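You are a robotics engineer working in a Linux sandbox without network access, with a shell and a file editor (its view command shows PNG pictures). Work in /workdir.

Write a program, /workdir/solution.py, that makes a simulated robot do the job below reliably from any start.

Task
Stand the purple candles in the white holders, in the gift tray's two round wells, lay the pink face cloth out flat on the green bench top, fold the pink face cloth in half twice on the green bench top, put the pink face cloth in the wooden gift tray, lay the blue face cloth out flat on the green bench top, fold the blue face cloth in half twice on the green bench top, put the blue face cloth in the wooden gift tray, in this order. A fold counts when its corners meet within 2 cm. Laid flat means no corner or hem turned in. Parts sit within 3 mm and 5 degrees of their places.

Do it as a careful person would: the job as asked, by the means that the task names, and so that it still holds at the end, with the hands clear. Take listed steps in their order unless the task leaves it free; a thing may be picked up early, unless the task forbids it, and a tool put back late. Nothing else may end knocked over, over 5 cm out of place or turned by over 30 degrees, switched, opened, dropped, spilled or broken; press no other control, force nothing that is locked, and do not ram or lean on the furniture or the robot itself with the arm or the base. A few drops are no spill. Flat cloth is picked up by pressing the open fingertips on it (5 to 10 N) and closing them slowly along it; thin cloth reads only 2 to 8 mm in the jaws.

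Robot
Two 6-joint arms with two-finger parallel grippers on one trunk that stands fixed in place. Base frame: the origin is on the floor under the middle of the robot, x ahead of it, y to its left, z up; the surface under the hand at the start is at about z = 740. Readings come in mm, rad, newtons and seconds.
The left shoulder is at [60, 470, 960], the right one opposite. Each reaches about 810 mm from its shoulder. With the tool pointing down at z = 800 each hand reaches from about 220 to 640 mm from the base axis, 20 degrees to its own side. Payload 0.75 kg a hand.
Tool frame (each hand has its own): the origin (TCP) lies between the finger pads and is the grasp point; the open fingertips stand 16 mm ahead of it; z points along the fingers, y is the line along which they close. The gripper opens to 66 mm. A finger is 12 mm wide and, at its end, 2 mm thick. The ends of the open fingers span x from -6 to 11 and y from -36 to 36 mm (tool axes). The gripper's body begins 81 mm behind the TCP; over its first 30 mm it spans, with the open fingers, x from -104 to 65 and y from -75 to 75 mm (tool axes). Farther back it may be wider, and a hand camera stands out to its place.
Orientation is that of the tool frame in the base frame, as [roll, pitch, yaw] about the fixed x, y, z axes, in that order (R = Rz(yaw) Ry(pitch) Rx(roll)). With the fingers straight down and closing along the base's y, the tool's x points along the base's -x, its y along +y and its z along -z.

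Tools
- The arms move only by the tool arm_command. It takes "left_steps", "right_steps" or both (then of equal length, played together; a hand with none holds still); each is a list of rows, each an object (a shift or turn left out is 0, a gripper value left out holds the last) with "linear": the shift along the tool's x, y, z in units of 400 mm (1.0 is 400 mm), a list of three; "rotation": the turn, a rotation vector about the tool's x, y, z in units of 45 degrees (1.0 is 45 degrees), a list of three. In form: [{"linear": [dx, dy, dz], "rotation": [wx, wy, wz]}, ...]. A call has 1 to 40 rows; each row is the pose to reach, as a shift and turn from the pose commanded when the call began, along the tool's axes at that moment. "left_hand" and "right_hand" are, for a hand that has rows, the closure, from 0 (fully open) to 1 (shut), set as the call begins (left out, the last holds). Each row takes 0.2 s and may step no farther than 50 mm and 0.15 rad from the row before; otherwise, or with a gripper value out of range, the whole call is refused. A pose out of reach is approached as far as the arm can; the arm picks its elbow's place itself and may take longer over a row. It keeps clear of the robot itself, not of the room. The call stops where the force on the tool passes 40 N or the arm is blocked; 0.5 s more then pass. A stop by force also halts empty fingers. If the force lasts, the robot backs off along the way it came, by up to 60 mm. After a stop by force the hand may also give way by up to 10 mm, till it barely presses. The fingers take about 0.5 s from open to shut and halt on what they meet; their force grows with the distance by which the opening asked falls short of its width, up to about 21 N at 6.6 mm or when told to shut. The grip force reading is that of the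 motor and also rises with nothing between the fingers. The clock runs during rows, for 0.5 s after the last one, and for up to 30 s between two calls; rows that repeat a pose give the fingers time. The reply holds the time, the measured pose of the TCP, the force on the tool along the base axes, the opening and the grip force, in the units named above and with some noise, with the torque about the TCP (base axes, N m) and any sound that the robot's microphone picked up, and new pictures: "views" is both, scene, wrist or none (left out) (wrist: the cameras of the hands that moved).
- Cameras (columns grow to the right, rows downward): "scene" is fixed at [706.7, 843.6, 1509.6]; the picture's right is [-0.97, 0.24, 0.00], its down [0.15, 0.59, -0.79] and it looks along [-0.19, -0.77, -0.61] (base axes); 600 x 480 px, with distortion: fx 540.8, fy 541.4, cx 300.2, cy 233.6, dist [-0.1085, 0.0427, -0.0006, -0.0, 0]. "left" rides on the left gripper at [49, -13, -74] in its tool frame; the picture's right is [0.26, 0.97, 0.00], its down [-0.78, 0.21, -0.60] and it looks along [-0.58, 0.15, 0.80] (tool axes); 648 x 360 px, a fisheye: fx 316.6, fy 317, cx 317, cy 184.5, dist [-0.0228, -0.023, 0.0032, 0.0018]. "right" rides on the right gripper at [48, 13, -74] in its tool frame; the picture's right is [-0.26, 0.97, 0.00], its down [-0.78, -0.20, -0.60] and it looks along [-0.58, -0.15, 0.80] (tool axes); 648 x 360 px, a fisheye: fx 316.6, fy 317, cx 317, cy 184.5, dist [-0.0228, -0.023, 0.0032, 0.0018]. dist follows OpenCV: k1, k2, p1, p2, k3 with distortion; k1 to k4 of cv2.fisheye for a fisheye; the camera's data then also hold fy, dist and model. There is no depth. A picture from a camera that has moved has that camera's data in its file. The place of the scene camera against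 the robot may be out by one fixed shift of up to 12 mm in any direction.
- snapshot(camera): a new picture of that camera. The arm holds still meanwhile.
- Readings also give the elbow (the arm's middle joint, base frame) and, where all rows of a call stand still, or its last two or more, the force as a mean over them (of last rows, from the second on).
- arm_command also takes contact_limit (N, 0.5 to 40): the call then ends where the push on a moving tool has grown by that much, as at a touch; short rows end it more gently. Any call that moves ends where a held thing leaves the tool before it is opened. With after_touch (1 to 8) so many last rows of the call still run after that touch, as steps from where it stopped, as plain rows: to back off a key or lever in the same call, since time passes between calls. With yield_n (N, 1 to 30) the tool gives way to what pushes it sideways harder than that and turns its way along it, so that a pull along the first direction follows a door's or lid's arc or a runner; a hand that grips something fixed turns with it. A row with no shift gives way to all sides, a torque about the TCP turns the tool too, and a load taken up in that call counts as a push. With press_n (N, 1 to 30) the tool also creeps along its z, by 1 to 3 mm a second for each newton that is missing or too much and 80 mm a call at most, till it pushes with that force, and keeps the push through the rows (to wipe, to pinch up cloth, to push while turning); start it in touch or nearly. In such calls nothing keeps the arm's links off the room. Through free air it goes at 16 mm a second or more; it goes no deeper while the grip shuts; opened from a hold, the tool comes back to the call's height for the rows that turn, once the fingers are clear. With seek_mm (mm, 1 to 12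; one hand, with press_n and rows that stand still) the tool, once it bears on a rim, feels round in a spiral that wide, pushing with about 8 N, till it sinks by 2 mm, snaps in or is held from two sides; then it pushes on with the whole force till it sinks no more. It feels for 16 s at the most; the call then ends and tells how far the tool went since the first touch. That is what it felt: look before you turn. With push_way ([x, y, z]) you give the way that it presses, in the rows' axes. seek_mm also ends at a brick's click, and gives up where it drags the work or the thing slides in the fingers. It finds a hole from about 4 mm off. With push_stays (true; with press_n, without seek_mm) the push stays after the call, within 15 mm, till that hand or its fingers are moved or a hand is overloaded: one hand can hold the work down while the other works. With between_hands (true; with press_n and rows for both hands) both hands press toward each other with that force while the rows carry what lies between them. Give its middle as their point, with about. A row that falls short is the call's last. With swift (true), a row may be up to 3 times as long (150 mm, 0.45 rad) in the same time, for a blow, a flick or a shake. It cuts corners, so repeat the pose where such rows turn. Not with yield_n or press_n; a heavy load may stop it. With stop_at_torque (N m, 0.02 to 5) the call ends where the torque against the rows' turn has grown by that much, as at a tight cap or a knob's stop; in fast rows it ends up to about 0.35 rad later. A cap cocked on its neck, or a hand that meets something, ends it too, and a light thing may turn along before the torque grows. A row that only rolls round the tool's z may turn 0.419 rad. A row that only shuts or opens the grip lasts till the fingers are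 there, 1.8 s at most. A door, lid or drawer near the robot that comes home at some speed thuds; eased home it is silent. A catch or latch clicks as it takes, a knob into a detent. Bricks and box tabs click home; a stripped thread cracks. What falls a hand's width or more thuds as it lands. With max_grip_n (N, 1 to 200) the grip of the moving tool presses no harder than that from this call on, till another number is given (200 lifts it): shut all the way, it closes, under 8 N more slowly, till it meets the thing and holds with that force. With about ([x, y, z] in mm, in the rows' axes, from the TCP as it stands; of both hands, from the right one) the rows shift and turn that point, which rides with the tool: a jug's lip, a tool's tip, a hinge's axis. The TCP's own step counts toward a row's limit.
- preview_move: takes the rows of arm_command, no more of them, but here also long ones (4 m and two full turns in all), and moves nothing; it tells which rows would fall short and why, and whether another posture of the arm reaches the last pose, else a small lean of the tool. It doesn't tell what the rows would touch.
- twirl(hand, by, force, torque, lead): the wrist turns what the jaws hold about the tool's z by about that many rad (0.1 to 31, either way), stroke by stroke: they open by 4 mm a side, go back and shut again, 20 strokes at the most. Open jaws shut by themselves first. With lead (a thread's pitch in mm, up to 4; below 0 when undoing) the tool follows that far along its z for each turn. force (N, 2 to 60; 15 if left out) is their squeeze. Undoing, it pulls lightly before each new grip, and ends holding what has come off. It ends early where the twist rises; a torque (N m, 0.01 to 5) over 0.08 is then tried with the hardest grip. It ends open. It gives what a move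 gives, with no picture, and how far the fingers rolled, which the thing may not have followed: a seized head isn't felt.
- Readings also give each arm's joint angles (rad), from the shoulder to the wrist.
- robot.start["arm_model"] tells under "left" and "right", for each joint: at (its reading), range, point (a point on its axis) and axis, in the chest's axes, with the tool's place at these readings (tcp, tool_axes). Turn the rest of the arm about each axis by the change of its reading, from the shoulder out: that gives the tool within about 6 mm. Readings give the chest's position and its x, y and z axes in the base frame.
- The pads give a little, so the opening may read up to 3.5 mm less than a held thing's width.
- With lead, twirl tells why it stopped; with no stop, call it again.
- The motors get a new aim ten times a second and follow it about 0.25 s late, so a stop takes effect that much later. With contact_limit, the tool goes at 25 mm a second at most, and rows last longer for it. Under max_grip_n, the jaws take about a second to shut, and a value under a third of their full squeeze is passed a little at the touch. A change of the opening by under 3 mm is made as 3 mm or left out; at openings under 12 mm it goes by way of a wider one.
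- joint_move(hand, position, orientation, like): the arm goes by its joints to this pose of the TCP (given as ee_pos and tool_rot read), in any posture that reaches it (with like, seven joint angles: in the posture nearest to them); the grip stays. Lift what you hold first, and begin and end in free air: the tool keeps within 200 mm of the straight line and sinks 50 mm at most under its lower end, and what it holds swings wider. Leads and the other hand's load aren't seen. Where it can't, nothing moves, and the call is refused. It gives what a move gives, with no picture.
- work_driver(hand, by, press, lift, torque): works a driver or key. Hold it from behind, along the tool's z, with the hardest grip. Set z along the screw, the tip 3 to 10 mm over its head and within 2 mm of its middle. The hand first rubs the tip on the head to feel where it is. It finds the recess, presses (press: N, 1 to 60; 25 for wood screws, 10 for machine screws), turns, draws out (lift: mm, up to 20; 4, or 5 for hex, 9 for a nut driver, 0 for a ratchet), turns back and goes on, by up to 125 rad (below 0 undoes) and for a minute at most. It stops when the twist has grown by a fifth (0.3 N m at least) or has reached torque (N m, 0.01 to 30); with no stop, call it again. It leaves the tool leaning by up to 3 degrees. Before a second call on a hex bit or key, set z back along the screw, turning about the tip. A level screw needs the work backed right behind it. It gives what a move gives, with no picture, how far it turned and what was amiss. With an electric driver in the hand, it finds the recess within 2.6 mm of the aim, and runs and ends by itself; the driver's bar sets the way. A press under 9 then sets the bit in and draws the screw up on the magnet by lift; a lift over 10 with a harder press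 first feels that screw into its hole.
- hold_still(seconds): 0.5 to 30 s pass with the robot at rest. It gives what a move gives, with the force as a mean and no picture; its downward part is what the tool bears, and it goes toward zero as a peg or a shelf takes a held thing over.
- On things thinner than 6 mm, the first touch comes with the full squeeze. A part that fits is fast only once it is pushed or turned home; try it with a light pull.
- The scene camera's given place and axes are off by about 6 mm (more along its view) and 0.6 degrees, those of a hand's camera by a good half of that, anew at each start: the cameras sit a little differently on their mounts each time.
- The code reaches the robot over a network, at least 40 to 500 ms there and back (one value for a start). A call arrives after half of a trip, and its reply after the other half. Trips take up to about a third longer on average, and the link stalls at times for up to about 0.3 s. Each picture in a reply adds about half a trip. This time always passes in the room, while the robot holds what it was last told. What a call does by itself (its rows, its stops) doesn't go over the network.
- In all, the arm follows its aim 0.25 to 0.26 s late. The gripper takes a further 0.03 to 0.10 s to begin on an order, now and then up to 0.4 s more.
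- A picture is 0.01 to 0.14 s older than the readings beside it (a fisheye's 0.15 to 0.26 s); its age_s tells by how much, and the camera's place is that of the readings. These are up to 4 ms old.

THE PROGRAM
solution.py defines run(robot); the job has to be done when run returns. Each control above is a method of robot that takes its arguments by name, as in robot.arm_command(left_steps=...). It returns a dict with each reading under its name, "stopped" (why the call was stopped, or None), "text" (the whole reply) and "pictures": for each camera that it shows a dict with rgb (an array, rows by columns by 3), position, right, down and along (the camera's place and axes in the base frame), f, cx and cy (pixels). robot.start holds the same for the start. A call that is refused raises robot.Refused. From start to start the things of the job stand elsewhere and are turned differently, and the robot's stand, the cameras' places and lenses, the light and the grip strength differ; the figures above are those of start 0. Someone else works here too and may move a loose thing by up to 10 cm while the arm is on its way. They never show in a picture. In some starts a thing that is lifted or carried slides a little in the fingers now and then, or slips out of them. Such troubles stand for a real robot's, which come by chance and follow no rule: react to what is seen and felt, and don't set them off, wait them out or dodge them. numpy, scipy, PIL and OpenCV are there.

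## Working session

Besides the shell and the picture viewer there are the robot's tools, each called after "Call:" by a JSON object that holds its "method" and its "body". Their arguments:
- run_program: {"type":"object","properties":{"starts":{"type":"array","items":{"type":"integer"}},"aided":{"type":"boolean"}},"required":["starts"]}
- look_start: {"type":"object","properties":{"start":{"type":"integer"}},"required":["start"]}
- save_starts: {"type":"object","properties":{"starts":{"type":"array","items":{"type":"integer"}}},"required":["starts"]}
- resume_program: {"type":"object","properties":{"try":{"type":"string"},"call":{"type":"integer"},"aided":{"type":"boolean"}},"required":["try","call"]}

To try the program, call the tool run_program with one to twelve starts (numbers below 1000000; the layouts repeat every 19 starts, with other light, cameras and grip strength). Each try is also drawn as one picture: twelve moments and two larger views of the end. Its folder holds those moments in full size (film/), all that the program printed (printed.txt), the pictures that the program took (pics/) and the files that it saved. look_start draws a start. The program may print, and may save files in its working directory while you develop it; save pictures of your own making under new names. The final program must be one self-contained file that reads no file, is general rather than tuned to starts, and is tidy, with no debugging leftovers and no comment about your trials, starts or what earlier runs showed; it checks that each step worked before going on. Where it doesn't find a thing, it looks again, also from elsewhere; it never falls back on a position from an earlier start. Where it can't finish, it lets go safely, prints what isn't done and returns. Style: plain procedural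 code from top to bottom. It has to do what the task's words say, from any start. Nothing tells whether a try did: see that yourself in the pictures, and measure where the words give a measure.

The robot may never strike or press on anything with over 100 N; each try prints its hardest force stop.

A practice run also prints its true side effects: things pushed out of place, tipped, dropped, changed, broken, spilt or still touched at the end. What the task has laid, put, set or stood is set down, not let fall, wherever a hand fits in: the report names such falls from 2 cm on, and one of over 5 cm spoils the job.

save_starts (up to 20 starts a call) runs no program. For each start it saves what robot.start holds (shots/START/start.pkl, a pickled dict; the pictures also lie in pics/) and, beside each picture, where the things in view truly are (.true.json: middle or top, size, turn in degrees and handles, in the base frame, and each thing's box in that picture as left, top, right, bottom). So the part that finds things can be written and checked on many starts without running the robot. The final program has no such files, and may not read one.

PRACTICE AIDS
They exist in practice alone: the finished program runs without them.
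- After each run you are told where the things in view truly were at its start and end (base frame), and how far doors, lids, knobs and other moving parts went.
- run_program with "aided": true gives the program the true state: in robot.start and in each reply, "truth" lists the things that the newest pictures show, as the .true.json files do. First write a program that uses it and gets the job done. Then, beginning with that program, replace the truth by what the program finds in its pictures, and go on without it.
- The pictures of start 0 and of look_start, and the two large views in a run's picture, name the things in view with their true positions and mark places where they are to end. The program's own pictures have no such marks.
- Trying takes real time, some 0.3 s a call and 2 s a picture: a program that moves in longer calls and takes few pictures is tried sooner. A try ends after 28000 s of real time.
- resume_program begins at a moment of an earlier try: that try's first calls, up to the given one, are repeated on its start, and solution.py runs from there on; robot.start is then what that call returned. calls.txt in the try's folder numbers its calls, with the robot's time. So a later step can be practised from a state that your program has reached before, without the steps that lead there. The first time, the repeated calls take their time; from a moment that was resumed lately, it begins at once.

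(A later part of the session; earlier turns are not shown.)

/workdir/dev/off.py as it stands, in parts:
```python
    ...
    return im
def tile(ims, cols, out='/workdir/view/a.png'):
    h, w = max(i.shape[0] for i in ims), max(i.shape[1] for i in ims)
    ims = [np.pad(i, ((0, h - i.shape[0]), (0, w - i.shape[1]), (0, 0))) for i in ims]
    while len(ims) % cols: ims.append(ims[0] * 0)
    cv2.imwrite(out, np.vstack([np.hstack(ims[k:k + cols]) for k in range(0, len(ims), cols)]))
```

View /workdir/runs/041_start1011/film.png

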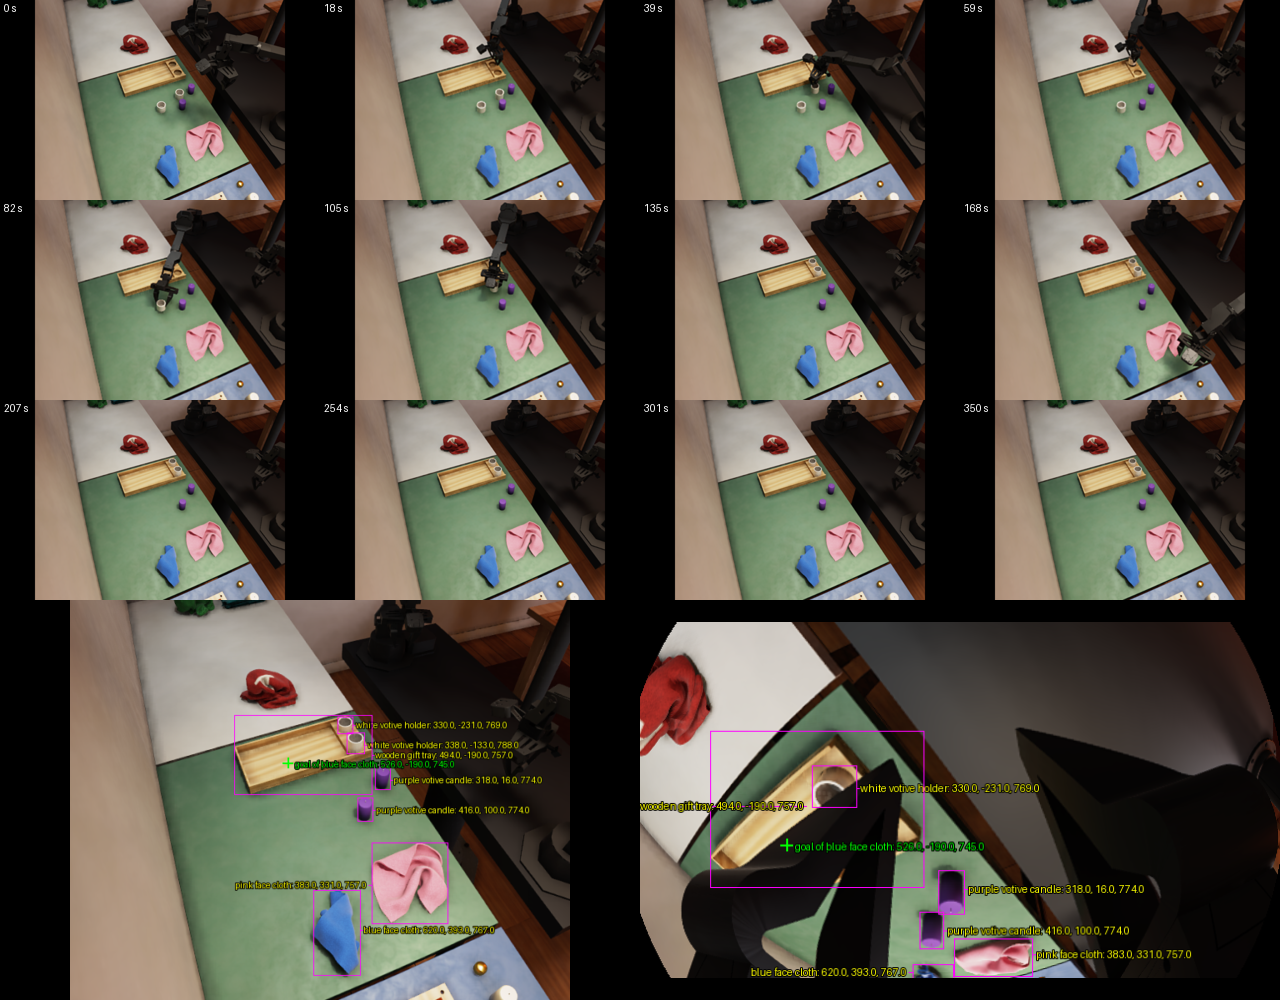

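```bash
cd /workdir/runs/041_start1011; ls pics/*.png | xargs -n1 basename | tr '\n' ' '; echo; sed -n 40,90p calls.txt | tr '\n' ';'; echo; cat pics/$(ls pics | grep right.json | head -1)
```

```text
000_left.png 000_right.png 000_scene.png 002_scene.png 003_scene.png 004_left.png 007_right.png 008_right.png 010_scene.png 012_left.png 017_left.png 024_left.png 026_scene.png 028_right.png 033_right.png 037_right.png 038_right.png 041_right.png 045_right.png 046_scene.png 048_right.png 054_right.png 062_right.png 063_scene.png 065_right.png 071_right.png 075_scene.png 076_left.png 080_left.png 081_left.png 082_left.png 088_scene.png 089_left.png 093_left.png 094_left.png 095_left.png 101_scene.png 102_left.png 106_left.png 107_left.png 108_left.png 114_scene.png 115_left.png 119_left.png 120_left.png 121_left.png 126_scene.png 127_left.png 130_left.png 132_left.png 133_left.png 138_scene.png 139_left.png 142_left.png 143_left.png 145_left.png 150_scene.png 151_left.png 154_left.png 155_left.png 156_left.png 162_scene.png 163_left.png 166_left.png 167_left.png 168_left.png 174_scene.png 175_left.png 178_left.png 179_left.png 180_left.png 186_scene.png 187_left.png 190_left.png 191_left.png 192_left.png 
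40 77.0 s arm_command;41 78.3 s arm_command;42 79.3 s arm_command;43 80.6 s arm_command;44 81.6 s arm_command;45 83.0 s arm_command;46 84.8 s arm_command;47 86.1 s arm_command;48 87.4 s arm_command;49 89.0 s arm_command;50 90.4 s arm_command;51 93.6 s arm_command;52 97.5 s arm_command;53 98.7 s arm_command;54 99.8 s arm_command;55 101.2 s arm_command;56 102.1 s arm_command;57 103.5 s arm_command;58 104.6 s arm_command;59 105.7 s arm_command;60 108.5 s arm_command;61 111.6 s arm_command;62 114.7 s arm_command;63 116.7 s arm_command;64 121.4 s arm_command;65 122.6 s arm_command;66 124.1 s arm_command;67 125.4 s arm_command;68 126.5 s arm_command;69 127.7 s arm_command;70 129.2 s arm_command;71 130.6 s arm_command;72 135.2 s arm_command;73 138.3 s arm_command;74 140.3 s arm_command;75 144.8 s arm_command;76 146.0 s arm_command;77 147.5 s arm_command;78 149.0 s arm_command;79 150.1 s arm_command;80 151.3 s arm_command;81 152.8 s arm_command;82 154.2 s arm_command;83 158.8 s arm_command;84 161.8 s arm_command;85 163.9 s arm_command;86 168.5 s arm_command;87 169.6 s arm_command;88 171.1 s arm_command;89 172.4 s arm_command;90 173.7 s arm_command;
{"position": [239.7, -14.1, 1114.2], "right": [0.2497, 0.9682, -0.018], "down": [0.7835, -0.191, 0.5913], "along": [0.569, -0.1617, -0.8062], "f": 316.6, "cx": 317.0, "cy": 184.5, "fy": 317.0, "dist": [-0.0228, -0.023, 0.0032, 0.0018], "model": "fisheye", "age_s": 0.204}
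```

```bash
cd /workdir; cat src/p2_vision.py
```

```text
# ---------------------------------------------------------------- pictures

def picture(camera, reply=None):
    """A camera's picture (from the reply, else a new one) with its calibrated place and its colour maps."""
    if reply is None or camera not in (reply.get('pictures') or {}):
        reply = rig['robot'].snapshot(camera=camera)
    pic = dict(reply['pictures'][camera], camera=camera)
    pic['axes'] = np.array([pic['right'], pic['down'], pic['along']], float)
    pic['position'] = np.array(pic['position'], float)
    if camera == 'scene':
        pic['position'] += rig['scene_shift']
        pic['axes'] = pic['axes'] @ rig['scene_turn'].T
    else:
        arm = pic['arm'] = dict(rig[camera])
        change = arm['axes'] @ arm['read_axes'].T
        pic['position'] = arm['pose'][:3] + change @ (pic['position'] - arm['read_at']) + arm['axes'] @ arm['mount']
        pic['axes'] = pic['axes'] @ change.T
    pic['log'] = np.log(cv2.GaussianBlur(np.asarray(pic['rgb'], np.float32), (0, 0), 0.8) + 8.0)
    pic['log'] -= rig['cast'].get(camera, 0.0)
    red, blue = pic['log'][..., 0] - pic['log'][..., 1], pic['log'][..., 2] - pic['log'][..., 1]
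    pic.update(red=red, blue=blue, hue=np.degrees(np.arctan2(blue, red)), chroma=np.hypot(red, blue),
               greenness=-(red + blue) / 2)
    dark = ((pic['log'].max(axis=2) < np.log(46.0)) & ((blue < 0.15) | (pic['chroma'] < 0.25))).astype(np.uint8)
    pic['dark'] = cv2.morphologyEx(dark, cv2.MORPH_OPEN, np.ones((7, 7), np.uint8)) > 0
    return pic


def colour(pic, name):
    low, high, chroma = HUES[name]
    in_hue = (pic['hue'] - low) % 360 < high - low
    return (in_hue & (pic['chroma'] > chroma) & (pic['log'].max(axis=2) > np.log(36.0))).astype(np.float32)


def balance_colours():
    """Take each camera's colour cast from how it shows the green bench top."""
    for camera in ('scene',) + HANDS:
        pic = picture(camera, rig['robot'].start)
        green = pic['log'][colour(pic, 'green') > 0]
        if len(green) > 5000:
            rig['cast'][camera] = (np.median(green - green[:, 1:2], axis=0) - BENCH_GREEN).astype(np.float32)


def project(pic, points):
    x, y, z = np.moveaxis((points - pic['position']) @ pic['axes'].T, -1, 0)
    k = pic['dist']
    if pic['model'] == 'fisheye':
        radius = np.hypot(x, y) + 1e-9
        angle = np.arctan2(radius, z)
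        scale = angle * np.polyval([k[3], k[2], k[1], k[0], 1.0], np.minimum(angle, 1.3) ** 2) / radius
        u, v = x * scale, y * scale
    else:
        x, y = x / np.maximum(z, 1.0), y / np.maximum(z, 1.0)
        square = x * x + y * y
        scale = np.polyval([k[4], k[1], k[0], 1.0], square)
        u = x * scale + 2 * k[2] * x * y + k[3] * (square + 2 * x * x)
        v = y * scale + 2 * k[3] * x * y + k[2] * (square + 2 * y * y)
    return np.stack([pic['cx'] + pic['f'] * u, pic['cy'] + pic['fy'] * v], axis=-1)


def sample(image, pixels, outside=0.0):
    pixels = pixels.astype(np.float32)
    return cv2.remap(np.asarray(image, np.float32), pixels[..., 0], pixels[..., 1], cv2.INTER_LINEAR,
                     borderValue=outside)


def grid(low, high, step):
    """Points of a plan of the bench: the first index runs along x, the second along y."""
    return np.stack(np.meshgrid(np.arange(low[0], high[0], step), np.arange(low[1], high[1], step), indexing='ij'), -1)


def at_height(xy, height):
    xy = np.asarray(xy, float)
    return np.concatenate([xy, np.full(xy.shape[:-1] + (1,), TABLE + height)], axis=-1)


def plan_view(pic, image, points, height, outside=0.0):
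    return sample(image, project(pic, at_height(points, height)), outside)


def biggest_patch(mask):
    count, labels, stats, _ = cv2.connectedComponentsWithStats(mask.astype(np.uint8))
    return labels == 1 + np.argmax(stats[1:, cv2.CC_STAT_AREA]) if count > 1 else np.zeros(mask.shape, bool)


# ---------------------------------------------------------------- fitting models to edges

def line_edges(start, end, count):
    points = np.linspace(start, end, 2 * count + 1)[1::2]
    return np.stack([points, points + unit(np.subtract(end, start))], axis=1)


def circle_edges(middle, radius, count, arc=(0.0, 2 * np.pi)):
    angles = np.linspace(*arc, count, endpoint=False)[:, None] + [0.0, 0.03]
    return np.add(middle, radius * np.stack([np.cos(angles), np.sin(angles), 0 * angles], axis=-1))


def displaced(points, motion, pivot):
    return pivot + (points - pivot) @ turn(motion[:3]).T + motion[3:]


def fit_edges(pic, edges, pivot, spread, widths, motion=np.zeros(6), hidden=None):
    """The rigid motion (turn about pivot, shift) that lays a model's edges on the picture's, and how many then fit."""
    blind = cv2.dilate((pic['dark'] if hidden is None else pic['dark'] | hidden).astype(np.uint8), np.ones((7, 7)))
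    index = np.arange(len(edges))
    for width in widths:
        pixels = project(pic, displaced(edges, motion, pivot))
        normals = unit(pixels[:, 1] - pixels[:, 0])[:, ::-1] * [-1.0, 1.0]
        offsets = np.arange(-width - 1.0, width + 1.1, 0.5)
        across = pixels[:, :1] + normals[:, None] * offsets[:, None]
        profile, offsets = np.exp(sample(pic['log'], across)), offsets[2:-2]
        profile /= profile.mean(axis=(1, 2), keepdims=True)
        unseen = sample(blind, across, 1.0)[:, 2:-2] > 0
        contrast = length(profile[:, 4:] - profile[:, :-4]) * ~unseen
        best = np.clip((contrast * np.exp(-0.5 * (offsets / width) ** 2)).argmax(axis=1), 1, len(offsets) - 2)
        before, peak, after = (contrast[index, best + k] for k in (-1, 0, 1))
        found = (peak > 0.1) & (peak >= np.maximum(before, after)) & ~unseen[:, len(offsets) // 2]
        offset = offsets[best] + 0.25 * (before - after) / np.minimum(before - 2 * peak + after, -1e-6)
        targets, normals = (pixels[:, 0] + normals * offset[:, None])[found], normals[found]

        def misses(trial):
            gaps = ((project(pic, displaced(edges[found, 0], trial, pivot)) - targets) * normals).sum(axis=1)
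            return np.r_[np.sign(gaps) * np.sqrt(2 * np.log1p((gaps / 0.7) ** 2)) * 0.5, trial / spread]

        result = least_squares(misses, motion, x_scale=spread, max_nfev=20)
        motion = result.x
    return motion, int((np.abs(result.fun[:-6]) < 0.6).sum())


# ---------------------------------------------------------------- the tray, the bench and the hands' calibration

def from_tray(points):
    """Tray frame to base frame."""
    x, y, yaw = world['tray']
    return np.asarray(points, float) @ turn(UP * yaw).T + [x, y, TABLE]


def to_tray(points):
    x, y, yaw = world['tray']
    return (np.asarray(points, float) - [x, y, TABLE]) @ turn(UP * yaw)


def tray_outline(pic):
    """Samples of the tray's outline as this camera sees it, and the outward directions there (tray frame)."""
    eye = to_tray(pic['position'])
    edges, outward = [], []
    for axis, sign in itertools.product((0, 1), (-1, 1)):
        out = np.eye(3)[axis] * sign
        along = np.eye(3)[1 - axis] * TRAY_HALF[1 - axis]
        top = BLOCK_HEIGHT if (axis, sign) == (0, -1) else TRAY_HEIGHT
        middle = out * TRAY_HALF[axis] + UP * (0.0 if eye @ out > TRAY_HALF[axis] else top)
        edges.append(line_edges(middle - along, middle + along, 30 if axis else 18))
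        outward += [out] * len(edges[-1])
    return np.concatenate(edges), np.array(outward)


def tray_edges(pic):
    (x, y), wall, top, block = TRAY_HALF, TRAY_WALL, TRAY_HEIGHT, BLOCK_HEIGHT
    edges = [tray_outline(pic)[0], line_edges([x - wall, wall - y, top], [x - wall, y - wall, top], 12),
             line_edges([BLOCK_END, wall - y, block], [BLOCK_END, y - wall, block], 14)]
    for sign in (-1, 1):
        edges.append(line_edges([-x, sign * (y - wall), top], [x - wall, sign * (y - wall), top], 30))
        if sign * to_tray(pic['position'])[1] > y:
            edges.append(line_edges([-x, sign * y, top], [x, sign * y, top], 30))
    for well, filled in zip(WELLS, world['filled']):
        if not filled:
            edges.append(circle_edges(np.r_[well, block], WELL_RADIUS, 36))
    return from_tray(np.concatenate(edges))


def align_tray(pic, pivot, spread, hidden=None):
    """The motion of the tray's model that fits the picture: first by its colour against the bench, then by edges."""
    outline, outward = tray_outline(pic)
    woodness = (colour(pic, 'wood') - colour(pic, 'green')) * (1.0 if hidden is None else ~hidden)
    random = np.random.default_rng(0)
    motion, scatter, fits = np.zeros(6), spread * 1.3, []
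    for margin in (20.0, 16.0, 12.0, 9.0, 7.0, 5.0, 4.0, 3.0, 3.0, 2.0, 2.0, 2.0):
        probes = from_tray(np.array([outline[:, 0] - outward * margin, outline[:, 0] + outward * margin]))
        trials = motion + random.normal(size=(400, 6)) * scatter
        swung = np.einsum('tij,spj->tspi', turn(trials[:, :3]), probes - pivot)
        pixels = project(pic, pivot + swung + trials[:, None, None, 3:])
        smooth = cv2.GaussianBlur(woodness, (0, 0), 0.4 * margin)
        scores = (sample(smooth, pixels[:, 0]) - sample(smooth, pixels[:, 1])).sum(axis=1)
        best = trials[np.argsort(0.5 * ((trials / spread) ** 2).sum(axis=1) - scores)[:25]]
        motion, scatter = best.mean(axis=0), 0.4 * scatter + 0.6 * best.std(axis=0)
    for start in [motion, np.zeros(6), *best[:3]]:
        fits.append(fit_edges(pic, tray_edges(pic), pivot, spread, (5, 3, 2, 2), start, hidden))
    return max(fits, key=lambda fit: fit[1])


def find_bench(pic):
    """Find the green top in a scene picture and level the camera by its edges; False if it doesn't show."""
    points = grid((100.0, -900.0), (1200.0, 900.0), 3.0)
    green = (plan_view(pic, colour(pic, 'green'), points, 0.0) > 0.5).astype(np.uint8)
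    green = biggest_patch(cv2.morphologyEx(green, cv2.MORPH_OPEN, np.ones((3, 3))))
    if green.sum() < 15000:
        return False
    middle = at_height(np.percentile(points[green], [0.1, 99.9], axis=0).mean(axis=0), 0.0)
    corners = middle + np.array([[-1, -1, 0], [1, -1, 0], [1, 1, 0], [-1, 1, 0]]) * np.r_[BENCH_HALF, 0.0]
    edges = np.concatenate([line_edges(corners[k - 1], corners[k], 50) for k in range(4)])
    smooth = cv2.GaussianBlur(colour(pic, 'green'), (0, 0), 1.0)
    mask = dict(pic, log=smooth[..., None] * np.ones(3), dark=np.zeros_like(pic['dark']))
    motion, count = fit_edges(mask, edges, middle, np.array([0.012, 0.012, 0.03, 30.0, 30.0, 20.0]), (20, 12, 7, 4, 3))
    dbg('bench', count, np.degrees(motion[:3]), motion[3:])
    if count < 60:
        return False
    levelling = turn(-motion[:3] * [1, 1, 0])
    rig['scene_turn'] = levelling @ rig['scene_turn']
    offset = pic['position'] - middle - motion[3:]
    rig['scene_shift'] = rig['scene_shift'] + UP * (TABLE + (levelling @ offset)[2] - pic['position'][2])
    world['bench'] = (pic['position'] - levelling @ offset)[:2] + [-BENCH_HALF, BENCH_HALF]
    return True


def find_tray(pic):
    """Find the tray in a scene picture; False if it doesn't show."""
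    points = grid(*world['bench'], 3.0)
    wood = cv2.blur(plan_view(pic, colour(pic, 'wood'), points, TRAY_HEIGHT / 2), (5, 5)) > 0.3
    wood = biggest_patch(cv2.morphologyEx(wood.astype(np.uint8), cv2.MORPH_OPEN, np.ones((21, 21))))
    known, guesses, fits = world.get('tray'), [], []
    if wood.sum() > 2000:
        middle, sides, angle = cv2.minAreaRect(points[wood].astype(np.float32))
        yaw = np.radians(angle) + (np.pi / 2 if sides[1] > sides[0] else 0.0)
        guesses = [np.r_[middle, wrap(yaw + end)] for end in (0.0, np.pi)]
    if known is not None:
        guesses = [known] + [guess for guess in guesses if np.cos(guess[2] - known[2]) > 0.0]
    for guess in guesses:
        world['tray'] = guess
        motion, count = align_tray(pic, at_height(guess[:2], 0.0), np.array([0.003, 0.003, 0.03, 8.0, 8.0, 0.5]))
        fits.append((count, guess + motion[[3, 4, 2]]))
    count, found = max(fits, key=lambda fit: fit[0], default=(0, None))
    if count > 90 and known is not None and abs(found[0] - known[0]) < 13.0:
        found[0] = known[0]   # shadows pass for the tray's ends, so only a clear shift along it counts
    world['tray'] = found if count > 90 else known
    dbg('tray', [f[0] for f in fits], found)
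    return count > 90


def on_bench(xy, margin):
    low, high = world['bench']
    return np.all((xy > low + margin) & (xy < high - margin), axis=-1)


def calibrate_mount(hand, pic):
    """Correct the camera's place on the hand by where the tips of the open fingers show."""
    arm, step = rig[hand], 0.25
    outline = grid((-10.0, -8.0), (16.1, 12.1), step)
    x, y = outline[..., 0], outline[..., 1]
    finger = ((y > 0) & (x < 8.0 - 0.33 * y) & (y > -0.45 * (2.0 + x))).astype(np.float32)
    tips = []
    for sign in (-1, 1):
        window = (grid((-18.0, -16.0), (24.1, 20.1), step) + [0.0, OPEN / 2]) * [1, sign]
        points = np.concatenate([window, np.full(window.shape[:2] + (1,), FINGERTIP[2])], axis=-1)
        seen = sample(pic['log'].max(axis=2) < np.log(62.0), project(pic, arm['pose'][:3] + points @ arm['axes'].T))
        _, quality, _, (column, row) = cv2.minMaxLoc(cv2.matchTemplate(seen, finger, cv2.TM_CCOEFF_NORMED))
        if quality < 0.8:
            return False
        tips.append([row * step - 8.0, sign * (OPEN / 2 + column * step - 8.0), FINGERTIP[2]])
    eye = arm['axes'].T @ (pic['position'] - arm['pose'][:3])
    scale = OPEN / (tips[1][1] - tips[0][1])
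    arm['mount'] = arm['mount'] + UP * FINGERTIP[2] - (np.mean(tips, axis=0) - eye) * scale - eye
    return True


def nudge_hand(hand, motion):
    """Take a motion of the tray's model about the TCP as an error of the hand's pose where it now is."""
    rig[hand]['nudge'] = rig[hand]['nudge'] - np.r_[turn(-motion[:3]) @ motion[3:], motion[:3]]
    update_pose(hand)


def forget_nudges():
    for hand in HANDS:
        rig[hand]['nudge'] = np.zeros(6)
        update_pose(hand)


def sightlines(hand, reply):
    """A hand's readings with its camera's lines of sight to the tray's edges (tool frame)."""
    arm, pic = rig[hand], picture(hand, reply)
    points = tray_edges(pic)[::4, 0]
    points = points[sample(np.ones(pic['dark'].shape), project(pic, points)[None])[0] > 0.5]
    return dict(arm, hand=hand, points=points, rays=unit(points - pic['position']) @ arm['axes'],
                eye=(pic['position'] - arm['pose'][:3]) @ arm['axes'])


def calibrate_arms(views):
    """Find the offsets of both arms and the shift of the scene camera with which all views of the tray agree."""
    doubts = np.r_[ARM_DOUBT, ARM_DOUBT, 10.0, 10.0, 0.01]

    def misses(values):
        rig['left']['offsets'], rig['right']['offsets'] = values[:10], values[10:20]
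        gaps = [values / doubts] + [misreading(hand, FOLDED_ARM)[:3] / 2.0 for hand in HANDS]
        for view in views:
            error = misreading(view['hand'], view['angles'])
            axes = turn(error[3:]) @ view['read_axes']
            to_points = view['points'] + values[20:] - (view['read_at'] + error[:3] + axes @ view['eye'])
            gaps.append(np.cross(to_points, view['rays'] @ axes.T).ravel() * np.sqrt(8.0 / len(to_points)))
        return np.concatenate(gaps)

    forget_nudges()
    values = least_squares(misses, np.zeros(len(doubts)), x_scale=doubts).x
    dbg('calibrated', np.degrees(values[:7]), values[7:10], np.degrees(values[10:17]), values[17:], 'cost %.1f' % (misses(values) ** 2).sum())
    for hand, offsets in zip(HANDS, values[:20].reshape(2, 10)):
        rig[hand]['offsets'] = offsets
        update_pose(hand)
    rig['scene_shift'] = rig['scene_shift'] + values[20:]
    world['tray'], world['bench'] = world['tray'] + values[20:] * [1, 1, 0], world['bench'] + values[20:22]


# ---------------------------------------------------------------- holders and candles

def ring_mean(image, inner, outer, step):
    reach = int(np.ceil(outer / step))
    radius = length(grid((-reach, -reach), (reach + 1, reach + 1), 1.0)) * step
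    kernel = ((radius >= inner) & (radius <= outer)).astype(np.float32)
    return cv2.filter2D(image, -1, kernel / kernel.sum())


def part_scores(pic, kind, points, step, foot=0.0, height=None):
    """For each point of a plan, how much the picture looks like an upright part standing there (0 to 1)."""
    radius, height = PARTS[kind]['radius'], height or PARTS[kind]['height']
    if kind == 'candle':
        top, middle, low = (plan_view(pic, colour(pic, 'purple'), points, foot + height * k) for k in (1.0, 0.65, 0.3))
        body = np.minimum.reduce([ring_mean(view, 0.0, radius - 2.0, step) for view in (top, middle, low)])
        return body - 0.4 * ring_mean(top, radius + 1.0, radius + 6.0, step)
    grey = ((pic['greenness'] < 0.12) & (pic['chroma'] < 0.33) & ~pic['dark']).astype(np.float32)
    grey, light = (plan_view(pic, image, points, foot + height) for image in (grey, pic['log'].min(axis=2)))
    rim = ring_mean(light, HOLDER_BORE + 0.5, radius - 0.5, step)
    contrast = np.minimum(rim - ring_mean(light, 13.0, HOLDER_BORE - 2.0, step),
                          rim - ring_mean(light, radius + 2.0, radius + 7.0, step))
    return ring_mean(grey, 0.0, radius, step) * np.tanh(np.maximum(contrast, 0.0) / 0.3)


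def find_parts(pic, kind, low, high, step=2.0):
    """Places of up to two upright parts that stand on the bench within a rectangle, the clearest first."""
    points = grid(np.subtract(low, 35.0), np.add(high, 35.0), step)
    in_tray = np.all(np.abs(to_tray(at_height(points, 0.0))[..., :2]) < TRAY_HALF + 8.0, axis=-1)
    inside = np.all((points >= low) & (points <= high), axis=-1) & on_bench(points, -15.0) & ~in_tray
    scores, places = part_scores(pic, kind, points, step) * inside, []
    while len(places) < 2 and scores.max() > 0.4:
        places.append(points.reshape(-1, 2)[scores.argmax()])
        dbg('quiet', kind, places[-1], scores.max())
        scores = scores * (length(points - places[-1]) > 36.0)
    return places


def part_edges(kind, top, axis, eye):
    """The edges of a part, seen from eye, whose top face has its middle at top."""
    radius, height = PARTS[kind]['radius'], PARTS[kind]['height']
    frame = turn(np.cross(UP, axis))
    view = frame.T @ (eye - top)
    facing, half = bearing(view), np.arccos(min(1.0, radius / length(view[:2])))
    if kind == 'holder':
        edges = [circle_edges(-0.5 * UP, radius - 0.2, 48), circle_edges(-0.7 * UP, HOLDER_BORE, 48)]
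    else:
        edges = [circle_edges(0.0 * UP, radius - 1.4, 24, (facing - 1.1, facing + 1.1)),
                 circle_edges(-1.2 * UP, radius, 40, (facing + 1.5, facing + 2 * np.pi - 1.5))]
    if half > 0.5:
        edges.append(circle_edges((2.5 - height) * UP, radius - 0.5, 16, (facing - 0.8 * half, facing + 0.8 * half)))
        for sign in (-1, 1):
            side = np.r_[radius * heading(facing + sign * half), 0.0]
            edges.append(line_edges(side - 8.0 * UP, side + (6.0 - height) * UP, 8))
    return top + np.concatenate(edges) @ frame.T


def fit_part(pic, kind, top, axis, spread):
    """Refine the middle of a part's top face and its axis; also gives how many edge points fit."""
    for widths in ((10, 6, 4), (3, 2, 2)):
        motion, count = fit_edges(pic, part_edges(kind, top, axis, pic['position']), top, spread, widths)
        top, axis = top + motion[3:], turn(motion[:3]) @ axis
    return top, axis, count
```

```bash
cd /workdir/dev; cat > pt.py <<'EOF'
"""tile pictures of a tidy run: pt.py RUN name name ..."""
import sys, cv2, numpy as np
run='/workdir/runs/'+sys.argv[1]; ims=[]
for n in sys.argv[2:]:
    im=cv2.imread(f'{run}/pics/{n}.png'); 
    if im.shape[0]>400: im=im[40:400]
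    cv2.putText(im,n,(5,20),0,0.6,(0,255,255),2); ims.append(np.pad(im,((0,0),(0,648-im.shape[1]),(0,0))))
while len(ims)%2: ims.append(ims[0]*0)
cv2.imwrite('/workdir/view/a.png',np.vstack([np.hstack(ims[k:k+2]) for k in range(0,len(ims),2)]))
EOF
python3 pt.py 041_start1011 046_scene 048_right 054_right 062_right 063_scene 065_right 071_right 075_scene
```

```text
(no output)
```

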